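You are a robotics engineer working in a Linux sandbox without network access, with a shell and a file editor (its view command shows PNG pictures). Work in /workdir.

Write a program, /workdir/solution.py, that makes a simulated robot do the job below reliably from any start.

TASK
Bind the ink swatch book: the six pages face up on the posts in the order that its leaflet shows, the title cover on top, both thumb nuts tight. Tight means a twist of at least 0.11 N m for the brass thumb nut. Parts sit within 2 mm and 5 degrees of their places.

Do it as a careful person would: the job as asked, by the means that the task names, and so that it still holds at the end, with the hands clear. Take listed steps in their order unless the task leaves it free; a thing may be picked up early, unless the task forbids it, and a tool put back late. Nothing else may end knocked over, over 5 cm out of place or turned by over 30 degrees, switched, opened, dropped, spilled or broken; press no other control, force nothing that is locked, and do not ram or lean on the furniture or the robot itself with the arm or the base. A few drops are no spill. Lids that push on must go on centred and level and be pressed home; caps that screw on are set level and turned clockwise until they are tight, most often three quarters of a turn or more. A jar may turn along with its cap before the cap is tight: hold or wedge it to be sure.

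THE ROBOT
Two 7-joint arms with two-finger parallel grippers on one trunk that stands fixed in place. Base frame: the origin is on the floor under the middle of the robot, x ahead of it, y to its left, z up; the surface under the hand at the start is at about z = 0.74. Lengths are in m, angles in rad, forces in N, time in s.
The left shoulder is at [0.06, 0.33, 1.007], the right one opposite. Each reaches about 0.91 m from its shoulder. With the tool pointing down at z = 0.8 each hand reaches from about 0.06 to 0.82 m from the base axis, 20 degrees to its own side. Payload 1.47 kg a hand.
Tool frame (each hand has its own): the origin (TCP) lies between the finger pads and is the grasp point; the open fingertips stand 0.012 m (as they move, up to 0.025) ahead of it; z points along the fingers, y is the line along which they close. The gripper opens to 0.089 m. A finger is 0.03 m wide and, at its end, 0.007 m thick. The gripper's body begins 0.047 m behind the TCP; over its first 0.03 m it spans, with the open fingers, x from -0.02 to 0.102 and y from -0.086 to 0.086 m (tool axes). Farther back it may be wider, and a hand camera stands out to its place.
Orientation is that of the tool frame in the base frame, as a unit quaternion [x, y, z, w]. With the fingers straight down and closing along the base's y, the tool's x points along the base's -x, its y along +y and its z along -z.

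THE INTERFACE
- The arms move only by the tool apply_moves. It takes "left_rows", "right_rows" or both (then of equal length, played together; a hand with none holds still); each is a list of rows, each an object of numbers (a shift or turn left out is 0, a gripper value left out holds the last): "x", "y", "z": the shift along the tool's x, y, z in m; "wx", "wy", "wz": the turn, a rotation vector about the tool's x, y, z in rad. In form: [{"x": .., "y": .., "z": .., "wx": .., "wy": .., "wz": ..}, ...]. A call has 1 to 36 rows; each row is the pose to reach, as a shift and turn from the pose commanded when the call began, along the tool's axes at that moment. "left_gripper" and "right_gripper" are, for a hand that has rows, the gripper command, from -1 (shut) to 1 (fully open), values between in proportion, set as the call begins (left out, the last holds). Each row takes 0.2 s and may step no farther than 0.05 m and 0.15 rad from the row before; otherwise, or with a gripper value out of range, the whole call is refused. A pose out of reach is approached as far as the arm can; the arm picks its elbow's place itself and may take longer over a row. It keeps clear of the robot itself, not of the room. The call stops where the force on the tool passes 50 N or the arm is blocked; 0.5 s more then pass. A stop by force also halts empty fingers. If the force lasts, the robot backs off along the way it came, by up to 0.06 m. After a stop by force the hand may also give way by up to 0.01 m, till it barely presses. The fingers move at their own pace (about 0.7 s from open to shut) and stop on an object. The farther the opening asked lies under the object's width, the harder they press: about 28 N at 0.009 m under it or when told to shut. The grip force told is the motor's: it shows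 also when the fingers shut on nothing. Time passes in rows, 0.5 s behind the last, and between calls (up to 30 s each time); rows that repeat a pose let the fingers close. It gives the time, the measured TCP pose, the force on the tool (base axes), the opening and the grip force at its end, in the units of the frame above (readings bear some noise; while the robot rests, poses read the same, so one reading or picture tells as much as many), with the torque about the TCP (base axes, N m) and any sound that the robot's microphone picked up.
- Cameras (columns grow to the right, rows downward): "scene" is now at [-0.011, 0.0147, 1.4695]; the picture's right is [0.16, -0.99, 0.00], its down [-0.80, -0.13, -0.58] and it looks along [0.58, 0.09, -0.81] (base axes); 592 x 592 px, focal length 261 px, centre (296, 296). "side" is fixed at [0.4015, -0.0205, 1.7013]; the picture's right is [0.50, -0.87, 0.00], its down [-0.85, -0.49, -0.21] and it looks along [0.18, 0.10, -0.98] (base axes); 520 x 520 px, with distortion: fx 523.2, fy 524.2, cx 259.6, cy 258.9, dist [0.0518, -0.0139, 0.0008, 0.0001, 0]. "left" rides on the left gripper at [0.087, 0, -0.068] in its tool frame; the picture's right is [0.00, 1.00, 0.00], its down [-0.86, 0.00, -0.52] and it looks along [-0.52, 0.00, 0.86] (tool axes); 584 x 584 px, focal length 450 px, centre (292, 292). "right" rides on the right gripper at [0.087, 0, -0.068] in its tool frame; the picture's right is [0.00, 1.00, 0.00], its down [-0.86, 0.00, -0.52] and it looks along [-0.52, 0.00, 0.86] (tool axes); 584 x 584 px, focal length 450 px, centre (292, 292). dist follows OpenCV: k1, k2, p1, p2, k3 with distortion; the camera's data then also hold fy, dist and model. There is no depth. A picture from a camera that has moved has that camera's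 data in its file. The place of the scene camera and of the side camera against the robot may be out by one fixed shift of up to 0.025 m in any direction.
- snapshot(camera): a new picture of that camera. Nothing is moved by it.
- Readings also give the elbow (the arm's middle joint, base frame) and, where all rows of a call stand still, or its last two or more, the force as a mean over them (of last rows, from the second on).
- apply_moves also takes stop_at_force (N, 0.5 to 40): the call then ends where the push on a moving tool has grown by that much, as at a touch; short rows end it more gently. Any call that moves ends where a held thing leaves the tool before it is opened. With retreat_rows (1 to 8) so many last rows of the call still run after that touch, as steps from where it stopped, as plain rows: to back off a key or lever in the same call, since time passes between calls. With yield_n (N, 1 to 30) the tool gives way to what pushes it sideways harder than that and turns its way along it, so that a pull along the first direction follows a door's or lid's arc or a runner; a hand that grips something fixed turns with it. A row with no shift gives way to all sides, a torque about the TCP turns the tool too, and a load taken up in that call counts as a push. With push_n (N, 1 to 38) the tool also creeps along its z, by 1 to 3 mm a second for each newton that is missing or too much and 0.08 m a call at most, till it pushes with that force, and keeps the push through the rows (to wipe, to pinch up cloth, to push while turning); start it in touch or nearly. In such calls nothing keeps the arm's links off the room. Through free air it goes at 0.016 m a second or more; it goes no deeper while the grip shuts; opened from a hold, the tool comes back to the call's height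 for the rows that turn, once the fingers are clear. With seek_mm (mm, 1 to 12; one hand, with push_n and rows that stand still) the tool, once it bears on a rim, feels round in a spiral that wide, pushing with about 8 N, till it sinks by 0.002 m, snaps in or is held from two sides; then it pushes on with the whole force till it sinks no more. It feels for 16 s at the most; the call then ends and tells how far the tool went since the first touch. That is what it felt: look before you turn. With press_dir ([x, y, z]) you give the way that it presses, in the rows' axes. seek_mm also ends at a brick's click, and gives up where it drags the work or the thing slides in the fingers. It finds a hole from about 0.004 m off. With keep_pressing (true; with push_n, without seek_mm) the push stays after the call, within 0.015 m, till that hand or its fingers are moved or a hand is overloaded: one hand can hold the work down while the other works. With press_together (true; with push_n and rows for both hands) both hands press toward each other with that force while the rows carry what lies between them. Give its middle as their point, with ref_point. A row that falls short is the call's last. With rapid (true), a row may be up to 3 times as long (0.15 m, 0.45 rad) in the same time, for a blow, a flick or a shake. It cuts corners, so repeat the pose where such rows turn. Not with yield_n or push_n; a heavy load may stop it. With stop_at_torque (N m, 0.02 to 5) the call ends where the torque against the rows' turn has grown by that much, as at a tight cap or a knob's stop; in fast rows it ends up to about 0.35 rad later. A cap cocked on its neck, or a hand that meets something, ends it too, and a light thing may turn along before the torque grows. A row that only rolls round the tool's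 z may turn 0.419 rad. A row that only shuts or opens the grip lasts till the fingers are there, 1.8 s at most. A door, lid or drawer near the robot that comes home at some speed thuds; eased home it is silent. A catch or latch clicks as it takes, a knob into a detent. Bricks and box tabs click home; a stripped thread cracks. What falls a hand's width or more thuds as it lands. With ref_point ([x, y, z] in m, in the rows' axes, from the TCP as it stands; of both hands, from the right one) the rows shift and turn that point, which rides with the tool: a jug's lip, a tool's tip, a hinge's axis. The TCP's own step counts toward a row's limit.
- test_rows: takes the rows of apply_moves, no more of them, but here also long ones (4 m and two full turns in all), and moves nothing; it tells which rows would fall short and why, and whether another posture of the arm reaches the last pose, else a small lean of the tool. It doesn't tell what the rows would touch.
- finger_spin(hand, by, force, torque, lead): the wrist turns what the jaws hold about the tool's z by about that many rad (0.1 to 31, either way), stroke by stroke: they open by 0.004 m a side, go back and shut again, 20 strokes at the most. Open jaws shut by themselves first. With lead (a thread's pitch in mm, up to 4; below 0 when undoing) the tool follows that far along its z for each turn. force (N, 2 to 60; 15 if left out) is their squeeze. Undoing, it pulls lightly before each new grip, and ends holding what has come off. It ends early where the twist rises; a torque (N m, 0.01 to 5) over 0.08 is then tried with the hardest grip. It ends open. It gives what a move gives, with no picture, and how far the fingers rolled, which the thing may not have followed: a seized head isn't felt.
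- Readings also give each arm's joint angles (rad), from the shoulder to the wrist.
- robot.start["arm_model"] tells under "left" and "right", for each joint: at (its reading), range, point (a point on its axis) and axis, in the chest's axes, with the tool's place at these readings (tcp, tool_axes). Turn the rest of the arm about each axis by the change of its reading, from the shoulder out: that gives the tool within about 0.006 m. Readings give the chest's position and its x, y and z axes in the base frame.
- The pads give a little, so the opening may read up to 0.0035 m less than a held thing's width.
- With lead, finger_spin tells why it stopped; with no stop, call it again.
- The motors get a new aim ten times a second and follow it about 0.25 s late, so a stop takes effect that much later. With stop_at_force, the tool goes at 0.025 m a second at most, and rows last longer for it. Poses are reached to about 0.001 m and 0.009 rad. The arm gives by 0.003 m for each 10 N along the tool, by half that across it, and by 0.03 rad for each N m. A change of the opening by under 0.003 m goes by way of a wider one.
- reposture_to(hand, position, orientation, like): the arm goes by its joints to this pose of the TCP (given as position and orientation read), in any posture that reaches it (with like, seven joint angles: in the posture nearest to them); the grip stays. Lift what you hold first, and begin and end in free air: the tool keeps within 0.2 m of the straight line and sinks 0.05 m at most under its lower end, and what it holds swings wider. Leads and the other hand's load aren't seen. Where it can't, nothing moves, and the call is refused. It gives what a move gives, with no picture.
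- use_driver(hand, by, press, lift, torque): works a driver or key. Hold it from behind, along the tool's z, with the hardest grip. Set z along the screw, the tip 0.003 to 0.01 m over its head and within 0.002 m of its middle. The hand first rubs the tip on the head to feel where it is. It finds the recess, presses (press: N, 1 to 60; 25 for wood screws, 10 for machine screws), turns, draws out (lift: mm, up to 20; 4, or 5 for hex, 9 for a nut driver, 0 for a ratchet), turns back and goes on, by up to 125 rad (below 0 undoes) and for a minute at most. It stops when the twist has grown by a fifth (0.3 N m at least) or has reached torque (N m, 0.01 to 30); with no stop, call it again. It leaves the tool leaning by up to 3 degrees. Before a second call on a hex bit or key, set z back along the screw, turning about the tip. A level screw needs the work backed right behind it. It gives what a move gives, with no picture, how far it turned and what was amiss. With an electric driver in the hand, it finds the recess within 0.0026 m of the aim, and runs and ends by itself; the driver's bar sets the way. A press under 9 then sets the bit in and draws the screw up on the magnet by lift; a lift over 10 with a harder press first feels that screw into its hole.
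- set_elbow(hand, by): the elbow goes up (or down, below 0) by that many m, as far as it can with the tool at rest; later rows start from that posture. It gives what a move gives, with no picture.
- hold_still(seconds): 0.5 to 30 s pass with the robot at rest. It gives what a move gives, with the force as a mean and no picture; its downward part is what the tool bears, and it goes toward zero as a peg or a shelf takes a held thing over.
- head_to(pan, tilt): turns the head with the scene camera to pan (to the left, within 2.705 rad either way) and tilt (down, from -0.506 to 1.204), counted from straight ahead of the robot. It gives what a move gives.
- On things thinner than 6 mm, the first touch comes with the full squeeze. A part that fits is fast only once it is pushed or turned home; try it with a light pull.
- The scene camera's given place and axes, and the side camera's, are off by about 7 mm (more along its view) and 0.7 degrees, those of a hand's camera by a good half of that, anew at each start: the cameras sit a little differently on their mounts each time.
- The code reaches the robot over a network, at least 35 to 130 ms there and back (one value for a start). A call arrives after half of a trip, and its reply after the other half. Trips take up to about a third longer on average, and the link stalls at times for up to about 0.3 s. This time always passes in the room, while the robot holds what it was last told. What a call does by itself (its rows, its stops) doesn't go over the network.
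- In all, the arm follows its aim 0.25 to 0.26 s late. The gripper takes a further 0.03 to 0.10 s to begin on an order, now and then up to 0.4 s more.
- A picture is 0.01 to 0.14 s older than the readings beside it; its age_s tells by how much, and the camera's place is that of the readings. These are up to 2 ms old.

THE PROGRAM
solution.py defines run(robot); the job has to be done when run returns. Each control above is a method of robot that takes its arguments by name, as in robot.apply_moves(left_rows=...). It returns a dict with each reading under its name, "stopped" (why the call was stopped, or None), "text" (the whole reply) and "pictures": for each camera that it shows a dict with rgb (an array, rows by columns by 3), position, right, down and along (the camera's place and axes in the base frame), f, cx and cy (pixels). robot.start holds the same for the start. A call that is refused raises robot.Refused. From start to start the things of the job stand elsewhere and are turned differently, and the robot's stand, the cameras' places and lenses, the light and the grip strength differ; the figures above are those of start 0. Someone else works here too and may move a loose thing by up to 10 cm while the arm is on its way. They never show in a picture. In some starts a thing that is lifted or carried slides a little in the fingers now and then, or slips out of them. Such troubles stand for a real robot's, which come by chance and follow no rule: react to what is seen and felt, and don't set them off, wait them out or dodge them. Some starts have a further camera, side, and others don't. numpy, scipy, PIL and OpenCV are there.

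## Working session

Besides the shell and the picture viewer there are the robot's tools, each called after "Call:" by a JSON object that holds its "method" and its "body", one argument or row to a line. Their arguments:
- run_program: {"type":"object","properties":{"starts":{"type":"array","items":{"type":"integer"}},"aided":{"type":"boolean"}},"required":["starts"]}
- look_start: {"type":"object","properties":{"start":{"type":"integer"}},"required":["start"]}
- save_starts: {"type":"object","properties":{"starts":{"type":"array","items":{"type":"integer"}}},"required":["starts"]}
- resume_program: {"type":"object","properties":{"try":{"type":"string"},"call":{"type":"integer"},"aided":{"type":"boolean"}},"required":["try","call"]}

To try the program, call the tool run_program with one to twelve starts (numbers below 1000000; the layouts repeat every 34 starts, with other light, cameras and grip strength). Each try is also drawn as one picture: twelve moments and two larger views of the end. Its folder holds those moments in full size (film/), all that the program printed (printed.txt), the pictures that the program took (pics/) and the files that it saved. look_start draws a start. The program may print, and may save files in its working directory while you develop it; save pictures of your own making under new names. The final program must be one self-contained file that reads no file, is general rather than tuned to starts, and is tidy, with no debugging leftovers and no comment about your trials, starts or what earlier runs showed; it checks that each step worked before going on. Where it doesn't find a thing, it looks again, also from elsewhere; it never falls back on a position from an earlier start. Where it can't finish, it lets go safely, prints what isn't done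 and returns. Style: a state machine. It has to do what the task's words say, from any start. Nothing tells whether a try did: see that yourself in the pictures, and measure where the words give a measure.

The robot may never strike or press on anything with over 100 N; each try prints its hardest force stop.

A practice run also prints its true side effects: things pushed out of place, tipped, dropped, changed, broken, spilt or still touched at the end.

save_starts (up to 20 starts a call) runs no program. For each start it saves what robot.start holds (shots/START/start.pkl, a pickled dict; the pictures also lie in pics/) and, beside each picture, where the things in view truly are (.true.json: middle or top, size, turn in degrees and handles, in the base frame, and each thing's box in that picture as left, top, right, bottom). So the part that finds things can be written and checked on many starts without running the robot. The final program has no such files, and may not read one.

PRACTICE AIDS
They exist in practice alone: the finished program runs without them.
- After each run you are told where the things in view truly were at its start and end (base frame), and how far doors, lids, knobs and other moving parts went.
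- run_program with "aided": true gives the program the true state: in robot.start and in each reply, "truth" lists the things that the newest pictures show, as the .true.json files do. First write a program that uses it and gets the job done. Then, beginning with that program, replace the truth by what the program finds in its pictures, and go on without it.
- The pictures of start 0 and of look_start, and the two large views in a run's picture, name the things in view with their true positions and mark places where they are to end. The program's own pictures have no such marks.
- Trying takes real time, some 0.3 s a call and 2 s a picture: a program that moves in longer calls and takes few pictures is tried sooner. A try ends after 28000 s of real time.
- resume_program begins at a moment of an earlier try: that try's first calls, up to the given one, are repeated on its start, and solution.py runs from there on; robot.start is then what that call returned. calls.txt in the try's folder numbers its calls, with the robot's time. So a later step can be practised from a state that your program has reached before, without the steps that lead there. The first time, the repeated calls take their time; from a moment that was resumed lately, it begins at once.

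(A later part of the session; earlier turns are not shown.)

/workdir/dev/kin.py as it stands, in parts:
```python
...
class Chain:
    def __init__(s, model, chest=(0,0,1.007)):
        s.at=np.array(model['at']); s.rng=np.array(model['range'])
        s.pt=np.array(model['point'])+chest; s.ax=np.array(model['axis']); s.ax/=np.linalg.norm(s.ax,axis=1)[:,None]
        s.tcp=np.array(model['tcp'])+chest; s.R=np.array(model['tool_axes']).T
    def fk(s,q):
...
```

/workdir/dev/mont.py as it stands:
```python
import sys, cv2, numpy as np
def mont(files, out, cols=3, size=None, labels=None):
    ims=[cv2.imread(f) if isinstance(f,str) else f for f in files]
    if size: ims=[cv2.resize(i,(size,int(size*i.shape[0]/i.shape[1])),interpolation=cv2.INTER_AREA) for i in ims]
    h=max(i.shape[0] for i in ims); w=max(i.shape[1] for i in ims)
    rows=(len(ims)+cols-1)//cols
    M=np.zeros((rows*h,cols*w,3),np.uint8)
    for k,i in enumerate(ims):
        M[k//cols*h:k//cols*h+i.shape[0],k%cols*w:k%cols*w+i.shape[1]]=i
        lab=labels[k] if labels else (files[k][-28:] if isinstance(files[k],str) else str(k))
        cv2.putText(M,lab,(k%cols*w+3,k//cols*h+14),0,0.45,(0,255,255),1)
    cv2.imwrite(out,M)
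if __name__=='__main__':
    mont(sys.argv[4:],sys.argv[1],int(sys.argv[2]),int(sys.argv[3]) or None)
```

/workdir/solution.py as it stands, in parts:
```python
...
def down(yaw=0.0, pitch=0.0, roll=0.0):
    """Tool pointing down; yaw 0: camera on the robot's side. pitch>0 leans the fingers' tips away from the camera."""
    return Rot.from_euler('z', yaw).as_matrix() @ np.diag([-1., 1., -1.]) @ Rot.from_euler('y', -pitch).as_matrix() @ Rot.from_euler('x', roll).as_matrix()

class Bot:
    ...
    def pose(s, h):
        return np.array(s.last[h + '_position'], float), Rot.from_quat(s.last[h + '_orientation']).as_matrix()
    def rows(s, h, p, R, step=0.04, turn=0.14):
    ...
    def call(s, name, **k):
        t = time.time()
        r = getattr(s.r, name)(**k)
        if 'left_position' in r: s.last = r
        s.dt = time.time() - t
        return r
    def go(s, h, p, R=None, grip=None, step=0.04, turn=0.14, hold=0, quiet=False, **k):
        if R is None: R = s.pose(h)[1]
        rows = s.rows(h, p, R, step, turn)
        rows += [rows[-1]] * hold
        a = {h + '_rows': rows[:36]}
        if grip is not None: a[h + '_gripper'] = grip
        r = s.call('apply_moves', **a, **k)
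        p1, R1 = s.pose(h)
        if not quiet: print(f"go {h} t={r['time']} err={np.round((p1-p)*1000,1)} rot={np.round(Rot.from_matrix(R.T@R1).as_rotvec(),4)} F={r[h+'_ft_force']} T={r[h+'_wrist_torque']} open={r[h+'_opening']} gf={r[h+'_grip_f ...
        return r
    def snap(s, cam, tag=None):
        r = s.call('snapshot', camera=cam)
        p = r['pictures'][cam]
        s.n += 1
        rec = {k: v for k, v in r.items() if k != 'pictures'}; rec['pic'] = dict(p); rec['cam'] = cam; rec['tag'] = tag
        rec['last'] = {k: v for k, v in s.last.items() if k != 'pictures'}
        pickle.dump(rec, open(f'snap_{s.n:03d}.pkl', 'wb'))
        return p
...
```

```bash
cd /workdir; cat > dev/lib1.py <<'E'
import math, time, pickle
import numpy as np, cv2
from scipy.spatial.transform import Rotation as Rot
np.set_printoptions(precision=4,suppress=True,linewidth=200)
D=math.radians
def down(yaw=0.0, pitch=0.0, roll=0.0):
    """Tool pointing down; yaw 0: camera on the robot's side. pitch>0 leans the fingers' tips away from the camera."""
    return Rot.from_euler('z', yaw).as_matrix() @ np.diag([-1., 1., -1.]) @ Rot.from_euler('y', -pitch).as_matrix() @ Rot.from_euler('x', roll).as_matrix()
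def wrap(a): return (a+math.pi)%(2*math.pi)-math.pi
class Chain:
    def __init__(s, model, chest=(0,0,1.007)):
        s.at=np.array(model['at']); s.rng=np.array(model['range'])
        s.pt=np.array(model['point'])+chest; s.ax=np.array(model['axis']); s.ax/=np.linalg.norm(s.ax,axis=1)[:,None]
        s.tcp=np.array(model['tcp'])+chest; s.R=np.array(model['tool_axes']).T
        s.sign=np.sign(s.ax[0,2])
    def fk(s,q):
        R=np.eye(3); t=np.zeros(3); P=[];A=[]
        steps=Rot.from_rotvec(s.ax*(np.array(q)-s.at)[:,None]).as_matrix()
        for i in range(7):
            P.append(R@s.pt[i]+t); A.append(R@s.ax[i])
            t=t+R@(s.pt[i]-steps[i]@s.pt[i]); R=R@steps[i]
        return R@s.tcp+t, R@s.R, np.array(P), np.array(A)
    def ik(s,p,R):
        w=np.array(p)-0.247*R[:,2]-s.pt[0]; az=math.atan2(w[1],w[0])
        q=np.array([s.sign*az,0.5,0,1.6,0,1.0,s.sign*wrap(az-math.atan2(R[1,0],R[0,0]))])
        free=[0,1,3,4,5,6]
        for _ in range(60):
            p1,R1,P,A=s.fk(q)
            e=np.r_[p-p1,0.3*Rot.from_matrix(R@R1.T).as_rotvec()]
            if np.linalg.norm(e)<1e-5: break
            J=np.r_[np.cross(A,p1-P).T,0.3*A.T][:,free]
            dq=np.linalg.solve(J.T@J+1e-4*np.eye(6),J.T@e)
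            q[free]+=dq*min(1,0.4/np.abs(dq).max())
        q[6]=wrap(q[6])
        return q,np.linalg.norm(e)
class Bot:
    def __init__(s, robot):
        s.r = robot; s.last = robot.start; s.n = 0; s.log = []
        m=robot.start.get('arm_model') or ARM_MODEL
        s.ch={h:Chain(m[h]) for h in ('left','right')}
    def pose(s, h):
        return np.array(s.last[h + '_position'], float), Rot.from_quat(s.last[h + '_orientation']).as_matrix()
    def rows(s, h, p, R, step=0.04, turn=0.14):
        p0, R0 = s.pose(h)
        d = R0.T @ (np.array(p) - p0); w = Rot.from_matrix(R0.T @ R).as_rotvec()
        n = max(1, math.ceil(np.linalg.norm(d) / step), math.ceil(np.linalg.norm(w) / turn))
        return [dict(zip(('x', 'y', 'z', 'wx', 'wy', 'wz'), map(float, np.r_[d, w] * k / n))) for k in range(1, n + 1)]
    def call(s, name, **k):
        t = time.time()
        r = getattr(s.r, name)(**k)
        if 'left_position' in r: s.last = r
        s.dt = time.time() - t
        return r
    def show(s,tag,h,p=None,R=None):
        r=s.last; p1, R1 = s.pose(h)
        e='' if p is None else f"err={np.round((p1-p)*1000,1)} rot={np.round(1000*Rot.from_matrix(R.T@R1).as_rotvec())}"
        print(f"{tag} {h} t={r['time']} p={p1} {e} F={r[h+'_ft_force']} T={r[h+'_wrist_torque']} o={r[h+'_opening']} gf={r[h+'_grip_force']} q={np.round(r[h+'_joint angles'],2)} stop={r['stopped']}")
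    def go(s, h, p, R=None, grip=None, step=0.04, turn=0.14, hold=0, quiet=False, **k):
        if R is None: R = s.pose(h)[1]
        rows = s.rows(h, p, R, step, turn)
        rows += [rows[-1]] * hold
        a = {h + '_rows': rows[:36]}
        if grip is not None: a[h + '_gripper'] = grip
        r = s.call('apply_moves', **a, **k)
        if not quiet: s.show('go',h,p,R)
        return r
    def grip(s,h,w,n=1):
        r=s.call('apply_moves',**{h+'_rows':[{}]*n,h+'_gripper':max(-1,min(1,w/0.0445-1))}); s.show('grip',h); return r
    def repo(s,h,p,R):
        q,e=s.ch[h].ik(np.array(p),R)
        r=s.call('reposture_to',hand=h,position=list(map(float,p)),orientation=list(map(float,Rot.from_matrix(R).as_quat())),like=list(map(float,q)))
        s.show('repo',h,p,R); print('   wanted',np.round(q,2),e); return r
    def snap(s, cam, tag=None):
        r = s.call('snapshot', camera=cam)
        p = r['pictures'][cam]
        s.n += 1
        rec = {k: v for k, v in r.items() if k != 'pictures'}; rec['pic'] = dict(p); rec['cam'] = cam; rec['tag'] = tag
        rec['last'] = {k: v for k, v in s.last.items() if k != 'pictures'}
        pickle.dump(rec, open(f'snap_{s.n:03d}.pkl', 'wb'))
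        return p
    def truth(s,name):
        return [t for t in s.last.get('truth',[]) if name in t['name']]
E
python3 - <<'E'
import pickle
d=pickle.load(open('/workdir/shots/0/start.pkl','rb'))
open('/workdir/dev/lib1.py','a').write('ARM_MODEL='+repr(d['arm_model'])+'\n')
E
cat > dev/ex2.py <<'E'
def run(robot):
    b = Bot(robot); h='right'
    b.repo('left',[0.40,0.45,1.0],down(D(90)))
    b.repo(h,[0.59,-0.045,0.9],down(D(-90)))
    def look(target,dist,yaw,pitch,roll=0):
        R=down(D(yaw),D(pitch),D(roll))
        cam=np.array(target)-dist*(R@[-0.517,0,0.856])
        b.go(h,cam-R@[0.087,0,-0.068],R,hold=2); b.snap(h)
    T=[0.59,-0.06,0.762]
    look(T,0.22,-90,0); look(T,0.22,-90,-30); look(T,0.22,-135,-15,15); look(T,0.22,180,0); look(T,0.30,180,-30); look(T,0.22,135,-15,-15); look(T,0.22,90,0);look(T,0.22,90,-30)
    T=[0.60,0.07,0.762]
    look(T,0.19,90,0); look(T,0.19,180,0); look(T,0.19,180,20); look(T,0.19,-90,0); look(T,0.19,-10,0); look(T,0.17,-10,20)
    b.go(h,[0.40,-0.1,0.85],down(D(-90)))
    for w in (0,0.02,0.035,0.052,0.07,0.089):
        b.go(h,[0.40,-0.1,0.775],down(D(-90)),grip=w/0.0445-1,hold=3,quiet=True)
        b.go(h,[0.40,-0.1,0.742],down(D(-90)),stop_at_force=3,step=0.001)
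    print(b.last['text'])
    b.go(h,[0.40,-0.1,0.85],down(D(-90)))
E
cat dev/lib1.py dev/ex2.py > solution.py
```

```text
(no output)
```

Call:
{"method": "run_program", "body": {
  "starts": [0],
  "aided": true
}}

```text
start 0: the program ran to its end; ended at 72 s after 44 calls; force stops 0; side effects: none; picture: runs/004_start0/film.png
truly, at the start (base frame, m): black swatch page middle [0.59, -0.13, 0.761], turned 3.0 degrees; purple swatch page middle [0.59, 0.185, 0.761], turned -2.0 degrees; blue swatch page middle [0.59, -0.215, 0.761], turned 178.0 degrees; teal swatch page middle [0.59, 0.355, 0.761], turned 1.0 degrees; green swatch page middle [0.59, 0.27, 0.761], turned -178.0 degrees; red swatch page middle [0.59, -0.045, 0.761], turned -3.0 degrees; title cover middle [0.71, 0.15, 0.761], turned -93.0 degrees; brass thumb nut middle [0.515, 0.103, 0.757], turned 52.0 degrees; brass thumb nut middle [0.716, -0.152, 0.757], turned 66.0 degrees; post cover middle [0.6, 0.07, 0.767], turned -90.0 degrees; grey project board middle [0.635, 0.07, 0.75], turned -90.0 degrees
truly, at the end (base frame, m): black swatch page middle [0.59, -0.13, 0.761], turned 3.0 degrees; purple swatch page middle [0.59, 0.185, 0.761], turned -2.0 degrees; blue swatch page middle [0.59, -0.215, 0.761], turned 178.0 degrees; teal swatch page middle [0.59, 0.355, 0.761], turned 1.0 degrees; green swatch page middle [0.59, 0.27, 0.761], turned -178.0 degrees; red swatch page middle [0.59, -0.045, 0.761], turned -3.0 degrees; title cover middle [0.71, 0.15, 0.761], turned -93.0 degrees; brass thumb nut middle [0.515, 0.103, 0.757], turned 52.0 degrees; brass thumb nut middle [0.716, -0.152, 0.757], turned 66.0 degrees; post cover middle [0.6, 0.07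, 0.767], turned -90.0 degrees; grey project board middle [0.635, 0.07, 0.75], turned -90.0 degrees; address label middle [0.575, 0.76, 0.815], turned -90.0 degrees; label feeder middle [0.616, 0.76, 0.777], turned -90.0 degrees
-0.8, -0.2] T=[0.02, 0.01, 0.05] o=0.0347 gf=0.4 q=[ 0.39  0.21  0.19  2.47 -0.09  0.46 -0.91] stop=stopped in row 12 (right hand): the force on the tool changed by as much as was asked; the commanded pose now lies on the row's line, as far along as the tool got
go right t=57.5 p=[ 0.4001 -0.0997  0.7628] err=[ 0.1  0.3 20.8] rot=[-3. -0. -6.] F=[0.1, -0.7, 0.5] T=[-0.01, 0.0, 0.0] o=0.052 gf=0.3 q=[ 0.39  0.22  0.19  2.47 -0.1   0.46 -0.91] stop=stopped in row 16 (right hand): the force on the tool changed by as much as was asked; the commanded pose now lies on the row's line, as far along as the tool got
go right t=63.4 p=[ 0.4003 -0.1002  0.7586] err=[ 0.3 -0.2 16.6] rot=[0. 0. 3.] F=[-0.4, 0.4, 0.0] T=[0.02, 0.01, -0.03] o=0.07 gf=0.1 q=[ 0.39  0.23  0.19  2.47 -0.1   0.45 -0.9 ] stop=stopped in row 20 (right hand): the force on the tool changed by as much as was asked; the commanded pose now lies on the row's line, as far along as the tool got
go right t=70.3 p=[ 0.3997 -0.1004  0.7523] err=[-0.3 -0.4 10.3] rot=[ 0.  0. -6.] F=[0.1, -0.9, 1.2] T=[0.0, 0.04, 0.01] o=0.0891 gf=0.1 q=[ 0.39  0.25  0.19  2.47 -0.11  0.43 -0.9 ] stop=stopped in row 25 (right hand): the force on the tool changed by as much as was asked; the commanded pose now lies on the row's line, as far along as the tool got
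time: 70.3
left_position: [0.4, 0.4501, 1.0001]
left_orientation: [-0.706, 0.708, -0.002, -0.001]
left_ft_force: [0.3, -0.4, -0.3]
left_wrist_torque: [-0.02, -0.04, 0.01]
left_opening: 0.0887
left_grip_force: 0.0
left_joint angles: [-0.344, -0.391, 0.002, 2.33, 0.005, 1.201, -1.918]
left_elbow: [-0.0005, 0.3093, 1.2988]
right_position: [0.3997, -0.1004, 0.7523]
right_orientation: [0.705, 0.709, 0.0, 0.0]
right_ft_force: [0.1, -0.9, 1.2]
right_wrist_torque: [0.0, 0.04, 0.01]
right_opening: 0.0891
right_grip_force: 0.1
right_joint angles: [0.391, 0.25, 0.19, 2.47, -0.112, 0.429, -0.899]
right_elbow: [0.1696, -0.2755, 1.2745]
right joints allow a turn about the tool's z of: [4.887, -2.793]
chest position: [-0.0, -0.0001, 1.007]
chest axes: [[1.0, 0.0, 0.0], [0.0, 1.0, 0.0], [0.0, 0.0, 1.0]]
head pan, tilt: [0.161, 0.948]
stopped in row 25 (right hand): the force on the tool changed by as much as was asked; the commanded pose now lies on the row's line, as far along as the tool got
go right t=71.5 p=[ 0.4005 -0.1001  0.8503] err=[ 0.5 -0.1  0.3] rot=[3. 0. 3.] F=[0.6, -0.1, -0.6] T=[-0.02, 0.0, 0.0] o=0.0891 gf=0.1 q=[ 0.36 -0.01  0.23  2.42  0.01  0.73 -0.98] stop=None
```

```bash
cd /workdir; R=$(ls -d runs/* | tail -1); echo $R; cut -c1-260 $R/printed.txt | head -34
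```

```text
runs/004_start0
repo left t=2.1 p=[0.4    0.4494 1.0001] err=[ 0.  -0.6  0.1] rot=[6. 3. 1.] F=[-0.8, -0.3, -0.2] T=[-0.02, -0.04, 0.0] o=0.0887 gf=0.1 q=[-0.34 -0.39  0.    2.33  0.01  1.2  -1.92] stop=None
   wanted [-0.34 -0.39  0.    2.33 -0.    1.2  -1.91] 1.0625194532494811e-07
repo right t=5.1 p=[ 0.5901 -0.0452  0.9009] err=[ 0.1 -0.2  0.9] rot=[-0.  3.  0.] F=[0.7, 0.1, 0.2] T=[0.0, -0.02, 0.01] o=0.0888 gf=0.0 q=[ 0.51  0.5  -0.02  1.56  0.01  1.09 -1.08] stop=None
   wanted [ 0.49  0.5   0.    1.56  0.    1.08 -1.08] 2.8945029540167534e-06
go right t=7.0 p=[ 0.5894 -0.0331  0.8816] err=[-0.6  0.2 -0.7] rot=[-0.  3.  0.] F=[-0.3, 0.3, 1.1] T=[-0.01, 0.01, 0.02] o=0.0888 gf=0.1 q=[ 0.52  0.54 -0.01  1.55  0.01  1.05 -1.06] stop=None
go right t=8.8 p=[ 0.5901 -0.0969  0.8803] err=[0.1 0.1 0.7] rot=[-1. -4. -3.] F=[-0.5, 0.0, -0.5] T=[0.01, -0.02, -0.03] o=0.0888 gf=0.0 q=[ 0.11  0.39  0.18  1.89  0.61  0.83 -1.71] stop=None
go right t=11.1 p=[ 0.6096 -0.0851  0.8808] err=[ 0.6 -0.1 -0.4] rot=[-1. -4.  5.] F=[-0.1, 0.3, -0.5] T=[0.0, 0.01, 0.01] o=0.0888 gf=0.1 q=[ 0.3   0.46  0.02  1.74  0.44  0.89 -0.77] stop=None
go right t=13.5 p=[ 0.6164 -0.0598  0.8818] err=[-0.3  0.2 -0.5] rot=[ 0.  2. -0.] F=[0.7, -0.1, 0.0] T=[0.02, -0.04, 0.01] o=0.0888 gf=0.1 q=[ 0.62  0.59 -0.23  1.49  0.14  1.08  0.37] stop=None
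go right t=15.3 p=[ 0.5545 -0.0606  0.9597] err=[-0.1 -0.6  0.1] rot=[3. 0. 3.] F=[0.3, 0.1, 0.5] T=[-0.01, -0.01, 0.01] o=0.0888 gf=0.1 q=[ 0.94  0.07 -0.39  2.15 -0.49  0.52  0.94] stop=None
go right t=17.8 p=[ 0.6088 -0.0351  0.8804] err=[-0.2 -0.1 -0.8] rot=[-1.  1. -5.] F=[0.1, 0.0, -0.6] T=[0.03, 0.0, 0.01] o=0.0888 gf=0.0 q=[ 0.83  0.84 -0.39  1.11 -0.02  1.42  1.35] stop=None
go right t=20.0 p=[ 0.5892 -0.0864  0.8834] err=[-0.8  0.3  1.1] rot=[ 0.  6. -0.] F=[0.6, 0.6, 0.7] T=[-0.01, 0.01, 0.0] o=0.0888 gf=0.1 q=[ 0.83  0.5  -0.48  1.67  0.25  1.03  1.84] stop=None
go right t=21.8 p=[ 0.5909 -0.0222  0.8806] err=[0.9 0.8 1. ] rot=[-7. -6.  5.] F=[-0.2, -0.8, 0.0] T=[0.0, 0.01, 0.02] o=0.0888 gf=0.2 q=[ 0.95  0.96 -0.52  0.98 -0.01  1.57  2.14] stop=None
go right t=23.7 p=[0.6002 0.0577 0.8563] err=[ 0.2 -1.1 -0.3] rot=[ 4.  4. -8.] F=[0.1, 0.2, -0.8] T=[0.01, 0.0, 0.01] o=0.0888 gf=0.0 q=[ 0.85  0.82 -0.36  1.21  0.28  1.16  2.05] stop=None
go right t=27.1 p=[0.6109 0.0702 0.8557] err=[-0.3  0.2 -0.9] rot=[6. 4. 2.] F=[0.2, 0.2, -0.7] T=[0.0, 0.01, -0.01] o=0.0888 gf=0.0 q=[ 0.66  0.86 -0.06  1.09  0.06  1.18  0.6 ] stop=None
go right t=28.1 p=[0.6229 0.0697 0.8534] err=[-20.   -0.3   6.3] rot=[  2. 219.   2.] F=[-0.4, -0.6, 0.1] T=[0.01, 0.01, 0.05] o=0.0888 gf=0.0 q=[ 0.6   1.22 -0.02  0.44  0.1   1.59  0.58] stop=None
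go right t=31.6 p=[0.5996 0.0816 0.8561] err=[-0.4  0.4 -0.5] rot=[3. 0. 1.] F=[0.2, 0.3, 0.2] T=[-0.01, -0.01, -0.01] o=0.0888 gf=0.1 q=[ 0.57  0.87  0.14  1.08 -0.11  1.2  -0.87] stop=None
go right t=34.6 p=[0.589  0.0722 0.8565] err=[ 0.1  0.2 -0.1] rot=[ 2. -2. -6.] F=[-1.3, -0.4, 0.5] T=[0.0, 0.01, -0.03] o=0.0888 gf=0.0 q=[ 0.4   0.83  0.4   1.21 -0.32  1.17 -2.16] stop=None
go right t=36.2 p=[0.5735 0.0746 0.8346] err=[ 0.4 -0.1  0.1] rot=[ 3. -0.  6.] F=[0.0, 1.0, 0.8] T=[-0.02, 0.01, 0.02] o=0.0888 gf=0.0 q=[ 0.54  0.64  0.24  1.61 -0.62  0.77 -1.82] stop=None
go right t=39.0 p=[ 0.3997 -0.1     0.8497] err=[-0.3  0.  -0.3] rot=[1. 1. 3.] F=[0.1, 0.1, -0.3] T=[0.0, -0.02, 0.0] o=0.0888 gf=0.0 q=[ 0.39 -0.01  0.2   2.43  0.01  0.73 -0.98] stop=None
go right t=43.8 p=[ 0.4011 -0.1002  0.7644] err=[ 1.1 -0.2 22.4] rot=[ 4. -1. -6.] F=[-0.8, 0.3, 0.3] T=[0.0, 0.02, 0.0] o=0.0001 gf=19.9 q=[ 0.39  0.22  0.19  2.46 -0.09  0.47 -0.92] stop=stopped in row 13 (right hand): the force on the tool changed by as muc
go right t=48.0 p=[ 0.3997 -0.1     0.7653] err=[-0.3  0.  23.3] rot=[-3. -0.  3.] F=[0.1, 0.5, -0.1] T=[0.0, 0.02, 0.01] o=0.0201 gf=0.0 q=[ 0.4   0.21  0.19  2.47 -0.09  0.46 -0.9 ] stop=stopped in row 11 (right hand): the force on the tool changed by as muc
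go right t=52.4 p=[ 0.4002 -0.1003  0.7646] err=[ 0.2 -0.3 22.6] rot=[-3. -0.  3.] F=[0.3, -0.8, -0.2] T=[0.02, 0.01, 0.05] o=0.0347 gf=0.4 q=[ 0.39  0.21  0.19  2.47 -0.09  0.46 -0.91] stop=stopped in row 12 (right hand): the force on the tool changed by as m
go right t=57.5 p=[ 0.4001 -0.0997  0.7628] err=[ 0.1  0.3 20.8] rot=[-3. -0. -6.] F=[0.1, -0.7, 0.5] T=[-0.01, 0.0, 0.0] o=0.052 gf=0.3 q=[ 0.39  0.22  0.19  2.47 -0.1   0.46 -0.91] stop=stopped in row 16 (right hand): the force on the tool changed by as much
go right t=63.4 p=[ 0.4003 -0.1002  0.7586] err=[ 0.3 -0.2 16.6] rot=[0. 0. 3.] F=[-0.4, 0.4, 0.0] T=[0.02, 0.01, -0.03] o=0.07 gf=0.1 q=[ 0.39  0.23  0.19  2.47 -0.1   0.45 -0.9 ] stop=stopped in row 20 (right hand): the force on the tool changed by as much a
go right t=70.3 p=[ 0.3997 -0.1004  0.7523] err=[-0.3 -0.4 10.3] rot=[ 0.  0. -6.] F=[0.1, -0.9, 1.2] T=[0.0, 0.04, 0.01] o=0.0891 gf=0.1 q=[ 0.39  0.25  0.19  2.47 -0.11  0.43 -0.9 ] stop=stopped in row 25 (right hand): the force on the tool changed by as muc
time: 70.3
left_position: [0.4, 0.4501, 1.0001]
left_orientation: [-0.706, 0.708, -0.002, -0.001]
left_ft_force: [0.3, -0.4, -0.3]
left_wrist_torque: [-0.02, -0.04, 0.01]
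left_opening: 0.0887
left_grip_force: 0.0
left_joint angles: [-0.344, -0.391, 0.002, 2.33, 0.005, 1.201, -1.918]
left_elbow: [-0.0005, 0.3093, 1.2988]
```

```bash
cd /workdir; python3 dev/mont.py dev/m1.png 4 440 $(ls runs/004_start0/pics/*right.png | tail -n +2 | head -8); python3 - <<'E'
import cv2,pickle,numpy as np,sys
sys.path.insert(0,'dev')
from mont import mont
ims=[]
for n,(x,y) in ((14,(292,292)),(13,(292,292))):
    r=pickle.load(open(f'runs/004_start0/snap_{n:03d}.pkl','rb')); im=r['pic']['rgb'][:,:,::-1]
    ims.append(cv2.resize(im[170:430,100:484],None,fx=3,fy=3,interpolation=cv2.INTER_CUBIC))
mont(ims,'dev/m2.png',1)
E
```

```text
(no output)
```

View /workdir/dev/m1.png

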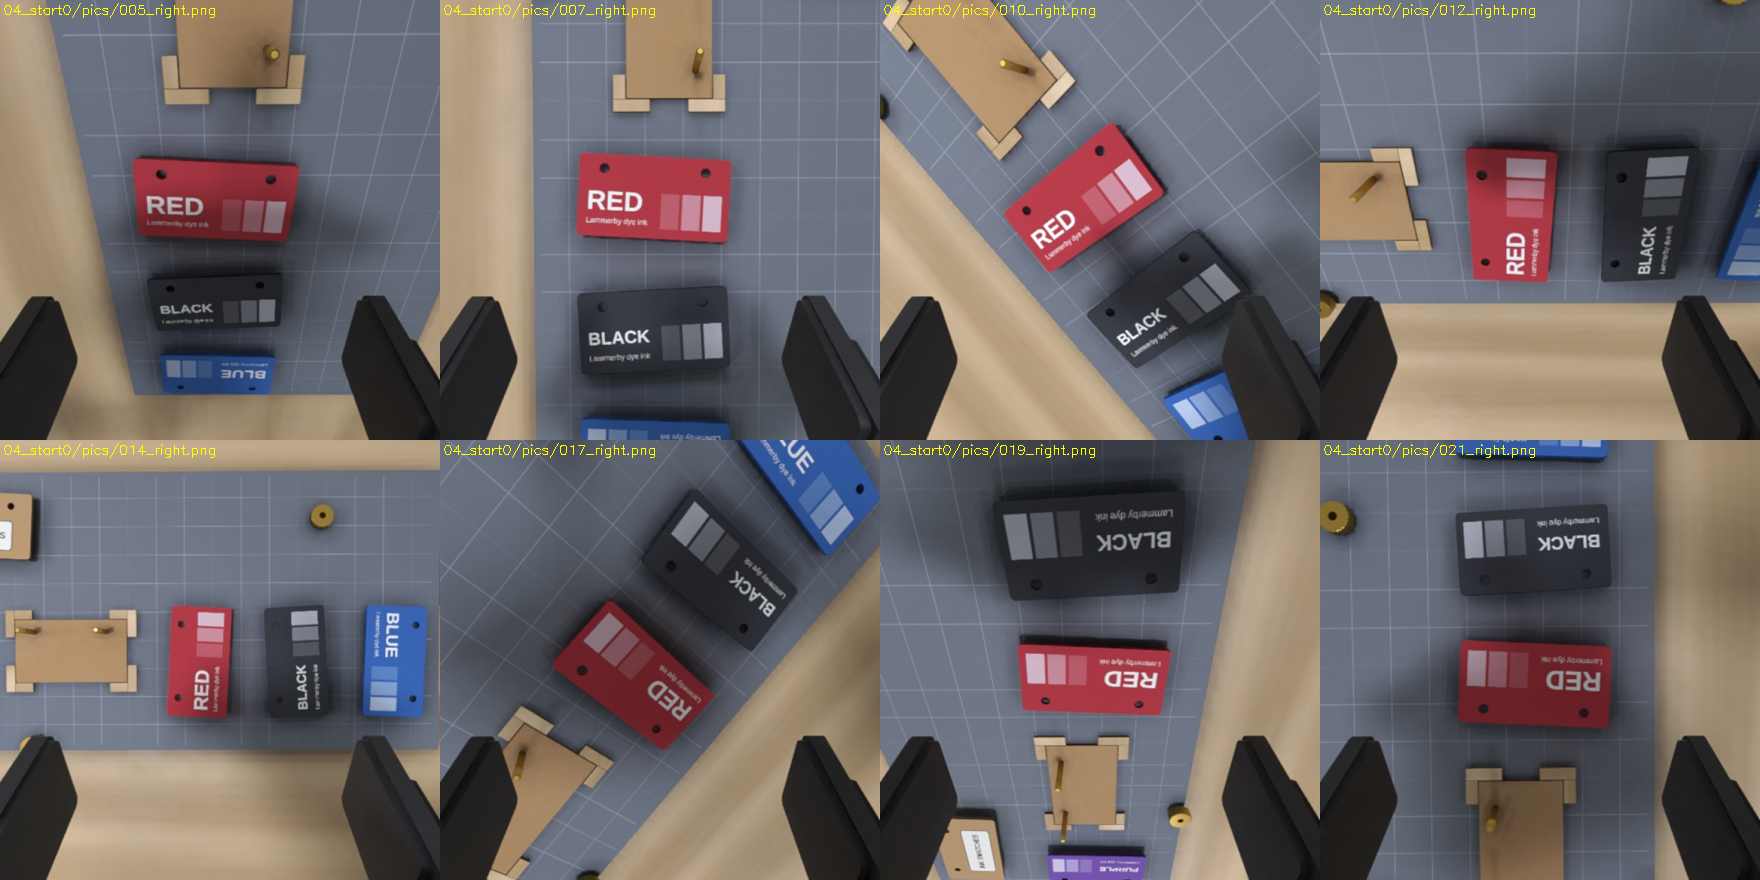

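View /workdir/dev/m2.png

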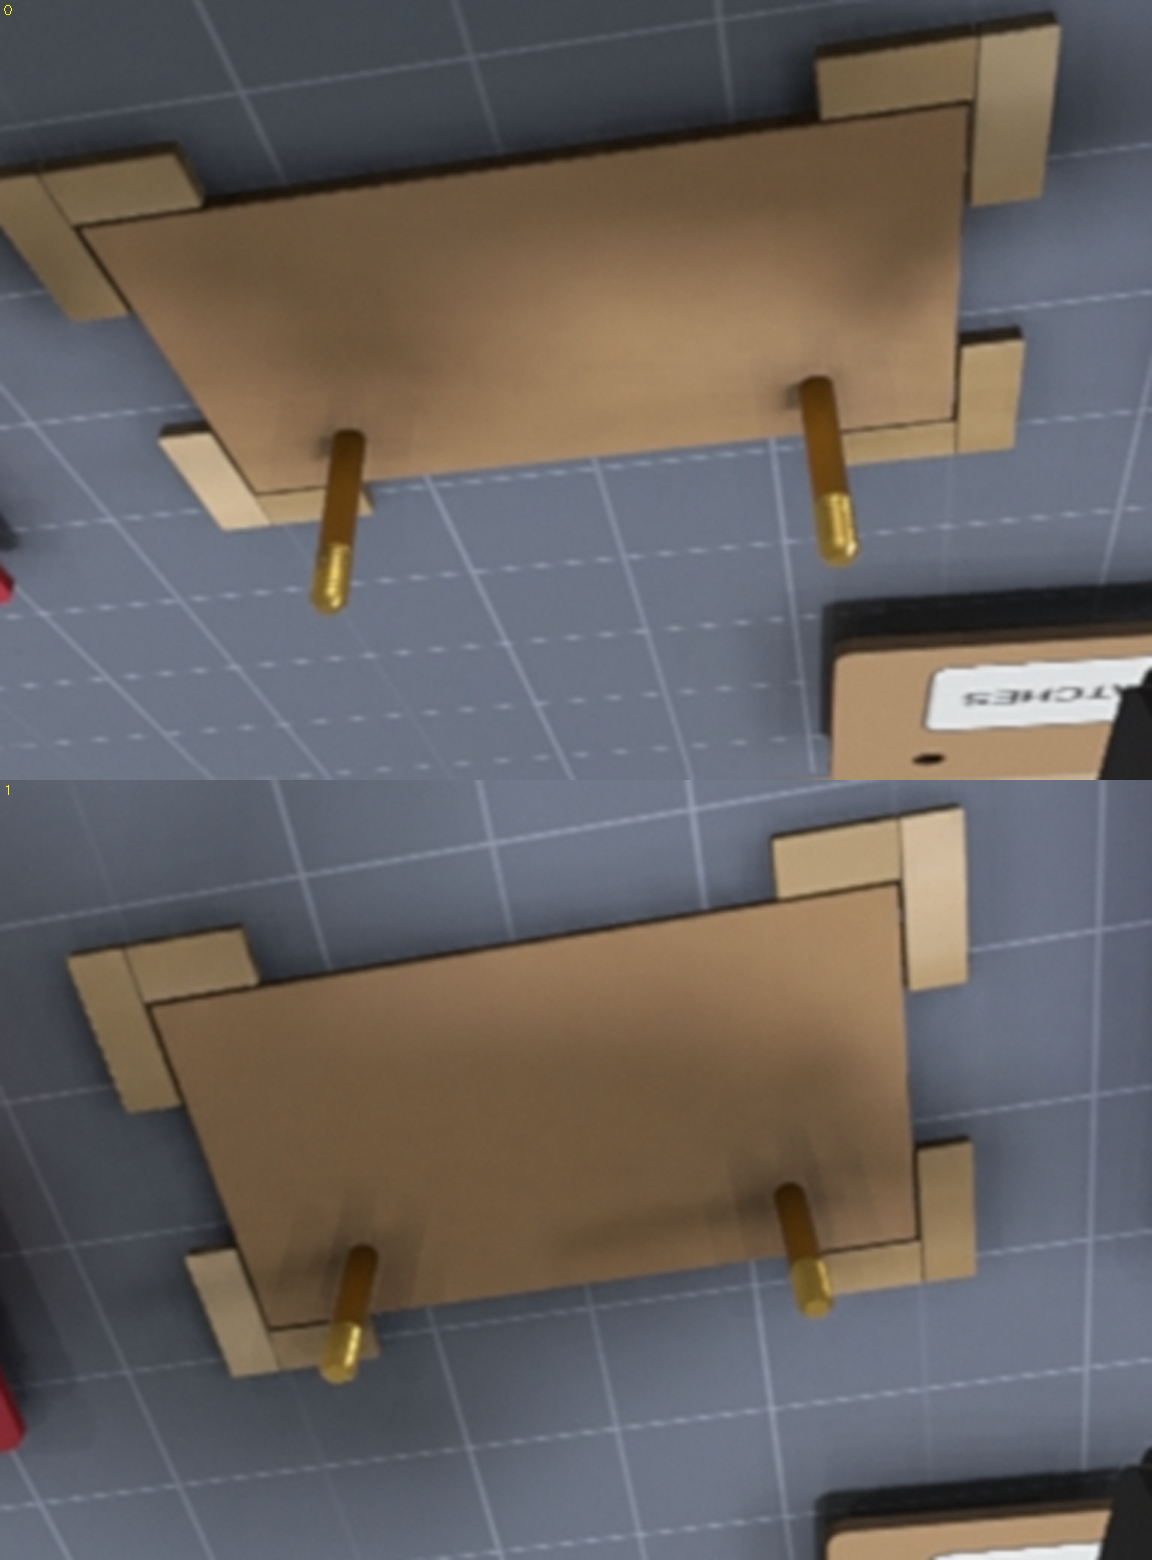

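```bash
cd /workdir; cat > dev/ba0.py <<'E'
import cv2,pickle,numpy as np,sys
from scipy.spatial.transform import Rotation as Rot
from scipy.optimize import least_squares
np.set_printoptions(precision=4,suppress=True,linewidth=200)
recs=[pickle.load(open(f'runs/004_start0/snap_{n:03d}.pkl','rb')) for n in range(1,15)]
def cam(r):
    p=r['pic']; R=np.c_[p['right'],p['down'],p['along']]; u,_,vt=np.linalg.svd(R); return np.array(p['position']),u@vt
def proj(c,R,X,f=449.9):
    Y=(X-c)@R; return Y[...,:2]/Y[...,2:]*f+291.5
def rect(r,ctr,c=None,R=None,res=0.0002,size=(600,400),z=0.762,yaw=0):
    if c is None: c,R=cam(r)
    u,v=np.meshgrid((np.arange(size[0])-size[0]/2)*res,-(np.arange(size[1])-size[1]/2)*res)
    X=np.stack([ctr[0]+u*np.cos(yaw)-v*np.sin(yaw),ctr[1]+u*np.sin(yaw)+v*np.cos(yaw),0*u+z],-1); m=proj(c,R,X).astype(np.float32)
    return cv2.remap(r['pic']['rgb'],m[...,0],m[...,1],cv2.INTER_CUBIC),m
if __name__=='__main__':
  obs=[];pts=[]
  for ctr in ((0.59,-0.045),(0.59,-0.13)):
    ref,_=rect(recs[1],ctr); g0=cv2.GaussianBlur(ref[...,1].astype(np.float32),(0,0),2)
    P=np.array([(150,160),(450,160),(150,280),(450,280)],float); base=len(pts)
    for p in P: pts.append([ctr[0]+(p[0]-300)*2e-4,ctr[1]-(p[1]-200)*2e-4,0.762])
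    for k in range(8):
        im,m=rect(recs[k],ctr); g=cv2.GaussianBlur(im[...,1].astype(np.float32),(0,0),2)
        if ctr[1]<-0.1 and k in(2,): continue
        t=g0[150:300,90:510]
        sc=cv2.matchTemplate(g,t,cv2.TM_CCOEFF_NORMED); _,mx,_,loc=cv2.minMaxLoc(sc)
        W=np.array([[1,0,loc[0]],[0,1,loc[1]],[0,0,1]],np.float32)
        cc,W=cv2.findTransformECC(t,g,W,cv2.MOTION_HOMOGRAPHY,(3,100,1e-6))
        Q=cv2.perspectiveTransform((P-[90,150])[None],W.astype(float))[0]
        print(k,loc,round(cc,3))
        for i,q in enumerate(Q):
            obs.append((k,base+i,*[cv2.getRectSubPix(m[...,j].copy(),(1,1),tuple(q))[0,0] for j in(0,1)]))
  obs=np.array(obs); K=obs[:,0].astype(int); I=obs[:,1].astype(int)
  for mode in('cam','tcp'):
   for nf in (0,1):
    def cams(x):
        out=[]
        for r in recs[:8]:
            c,R=cam(r)
            if mode=='tcp':
                Rt=R@np.array([[0,1,0],[-0.856,0,-0.517],[-0.517,0,0.856]]); c=np.array(r['last']['right_position'])+Rt@[0.087,0,-0.068]
            out.append((c+R@x[:3],R@Rot.from_rotvec(x[3:6]).as_matrix()))
        return out
    def res(x):
        C=cams(x); X=x[7:].reshape(-1,3)
        return np.r_[np.concatenate([proj(*C[k],X[i],449.9+nf*x[6])-o[2:] for k,i,o in zip(K,I,obs)]),1e-3*x[6]]
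    s=least_squares(res,np.r_[np.zeros(7),np.ravel(pts)],x_scale='jac')
    print(mode,s.x[:7],np.sqrt(np.mean(s.fun**2))); print(s.x[7:].reshape(-1,3)[:,2])
    f=s.fun[:-1].reshape(-1,2)
    print(np.array([f[K==k].mean(0) for k in range(8)]).T)
    if mode=='cam' and nf==0: np.save('dev/x0.npy',s.x[:6])
E
python3 dev/ba0.py
```

```text
0 (89, 152) 0.967
1 (90, 150) 1.0
2 (86, 137) 0.998
3 (95, 122) 0.942
4 (98, 124) 0.972
5 (115, 121) 0.998
6 (126, 130) 0.996
7 (126, 131) 0.991
0 (89, 155) 0.981
1 (90, 150) 1.0
3 (95, 124) 0.984
4 (97, 121) 0.964
5 (115, 120) 0.978
6 (126, 132) 0.977
7 (126, 131) 0.979
cam [ 0.0037 -0.0016  0.0038  0.0013 -0.0007  0.0045  0.    ] 0.24679864321272968
[0.7619 0.762  0.7621 0.762  0.762  0.762  0.7622 0.7623]
[[ 0.0531 -0.2272 -0.0783 -0.0387 -0.0296 -0.007   0.1447  0.1497]
 [ 0.1212  0.1719 -0.1274 -0.3047  0.0002 -0.3043  0.3295  0.0425]]
cam [ 0.0038 -0.0015  0.0037  0.0015 -0.0009  0.0055 -2.9122] 0.24494743688232362
[0.762  0.7621 0.7621 0.7621 0.7621 0.7621 0.7624 0.7624]
[[ 0.0492 -0.2086 -0.0746 -0.0541 -0.0217  0.0091  0.1371  0.1355]
 [ 0.1118  0.162  -0.1343 -0.2824  0.0087 -0.2992  0.3142  0.0513]]
tcp [ 0.0042 -0.001   0.004   0.0029 -0.0029  0.0098  0.    ] 0.27395564280903034
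[0.7624 0.7626 0.7625 0.7626 0.7625 0.7626 0.7627 0.7628]
[[ 0.1583  0.0583 -0.2514 -0.2035 -0.108  -0.2564  0.0148  0.4746]
 [ 0.1014  0.1741  0.372  -0.2227 -0.0726 -0.0701  0.1327 -0.2417]]
tcp [ 0.0043 -0.0009  0.0038  0.0034 -0.0032  0.0117 -5.5685] 0.2677235001513542
[0.7625 0.7626 0.7626 0.7626 0.7627 0.7628 0.763  0.7631]
[[ 0.1496  0.0896 -0.2412 -0.23   -0.0927 -0.2221  0.0019  0.4432]
 [ 0.084   0.1547  0.353  -0.1809 -0.0565 -0.0632  0.1066 -0.2218]]
```

```bash
cd /workdir; cat > dev/meas.py <<'E'
import sys; sys.path.insert(0,'dev')
from ba0 import *
from mont import mont
x=np.load('dev/x0.npy')
def cc(r):
    c,R=cam(r); return c+R@x[:3],R@Rot.from_rotvec(x[3:6]).as_matrix()
def grid(im,res):
    im=im.copy();h,w=im.shape[:2]
    for k in range(-7,8):
        u=int(round(w/2+k*0.01/res)); v=int(round(h/2+k*0.01/res))
        im[:12,u:u+1]=255; im[v:v+1,:12]=255
    return im
r3=[pickle.load(open(f'runs/003_start0/snap_{n:03d}.pkl','rb')) for n in range(1,10)]
A=np.mean([rect(recs[k],(0.59,-0.045),*cc(recs[k]),res=1e-4,size=(1100,660),yaw=np.radians(-3))[0] for k in (0,1,2,3,5,6,7)],0).astype(np.uint8)
B=np.mean([rect(recs[k],(0.60,0.07),*cc(recs[k]),res=1.25e-4,size=(1100,660),yaw=np.radians(-90),z=0.755)[0] for k in (8,9,10,11,12)],0).astype(np.uint8)
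C=np.mean([rect(recs[k],(0.60,0.07),*cc(recs[k]),res=1e-4,size=(1100,660),yaw=np.radians(-90),z=0.782)[0] for k in (8,9,10,11,12)],0).astype(np.uint8)
T=rect(r3[1],(0.71,0.15),*cc(r3[1]),res=1e-4,size=(1100,660),yaw=np.radians(-93),z=0.763)[0]
mont([grid(A,1e-4)[...,::-1],grid(B,1.25e-4)[...,::-1],grid(C,1e-4)[...,::-1],grid(T,1e-4)[...,::-1]],'dev/m1.png',2)
def edges(p,res,n):
    d=np.gradient(cv2.GaussianBlur(p.astype(np.float32)[None],(0,0),2)[0]); a=np.abs(d)
    return [(round((i+0.5*(a[i-1]-a[i+1])/(a[i-1]-2*a[i]+a[i+1])-n/2)*res*1000,2),round(float(d[i]),1)) for i in range(2,len(p)-2) if a[i]>a[i-1] and a[i]>=a[i+1] and a[i]>0.8]
g=A.astype(float)
print('page x thru swatch',edges(g[420:480,:,1].mean(0),1e-4,1100))
print('page y thru swatch',edges(g[::-1,900:950,1].mean(1),1e-4,660))
print('page x thru holes',edges(g[155:165,:,0].mean(0),1e-4,1100))
print('page y thru holes',edges(g[::-1,865:875,0].mean(1),1e-4,660),edges(g[::-1,225:235,0].mean(1),1e-4,660))
g=B.astype(float)
print('cover x',edges(g[480:520,:,0].mean(0),1.25e-4,1100)); print('cover y',edges(g[::-1,170:200,0].mean(1),1.25e-4,660))
E
python3 dev/meas.py | sed 's/np.float[0-9]*//g'
```

```text
page x thru swatch [((-53.66), -1.1), ((-48.92), -2.2), ((-43.39), 1.2), ((-42.17), -0.8), ((-25.73), 1.2), ((-24.7), -1.0), ((-20.5), -1.0), ((-18.81), 1.0), ((-17.93), 1.4), ((-16.75), -1.4), ((-12.1), -0.9), ((-10.42), 0.9), ((-6.59), 1.2), ((-5.6), -1.4), ((3.81), 2.8), ((15.48), -2.8), ((17.24), 6.0), ((28.95), -6.0), ((30.65), 9.1), ((42.45), -9.2)]
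page y thru swatch [((-27.49), -1.6), ((-26.25), 1.6), ((-20.01), 9.5), ((2.74), -9.8), ((25.67), 1.5)]
page x thru holes [((-49.27), 3.7), ((-35.9), -8.8), ((-30.03), 7.5), ((28.14), -8.2), ((34.15), 7.9), ((47.29), -5.6)]
page y thru holes [((-26.25), 7.6), ((-21.08), -0.9), ((-20.0), 5.1), ((-18.88), -0.8), ((2.78), -5.2), ((3.85), 1.1), ((14.17), -6.9), ((19.93), 7.8), ((26.2), -4.7)] [((-26.03), 7.1), ((-17.57), 2.8), ((-15.77), 2.4), ((-14.69), -5.1), ((-13.62), 1.1), ((-10.36), -1.3), ((-9.23), 7.0), ((-7.89), -4.5), ((-2.22), 2.6), ((1.04), -2.8), ((2.61), 1.0), ((14.34), -7.1), ((20.02), 7.8), ((26.43), -4.7)]
cover x [((-58.88), 10.3), ((-51.2), -12.4), ((-50.05), 8.1), ((49.29), -6.7), ((50.36), 7.8), ((58.16), -8.2)]
cover y [((-40.9), -1.1), ((-39.03), -1.2), ((-37.69), 7.2), ((-29.91), -7.8), ((-28.76), 5.0), ((15.61), -1.0), ((20.61), 1.2), ((26.7), -5.1), ((27.9), 5.8), ((35.6), -7.9), ((37.59), 1.2)]
```

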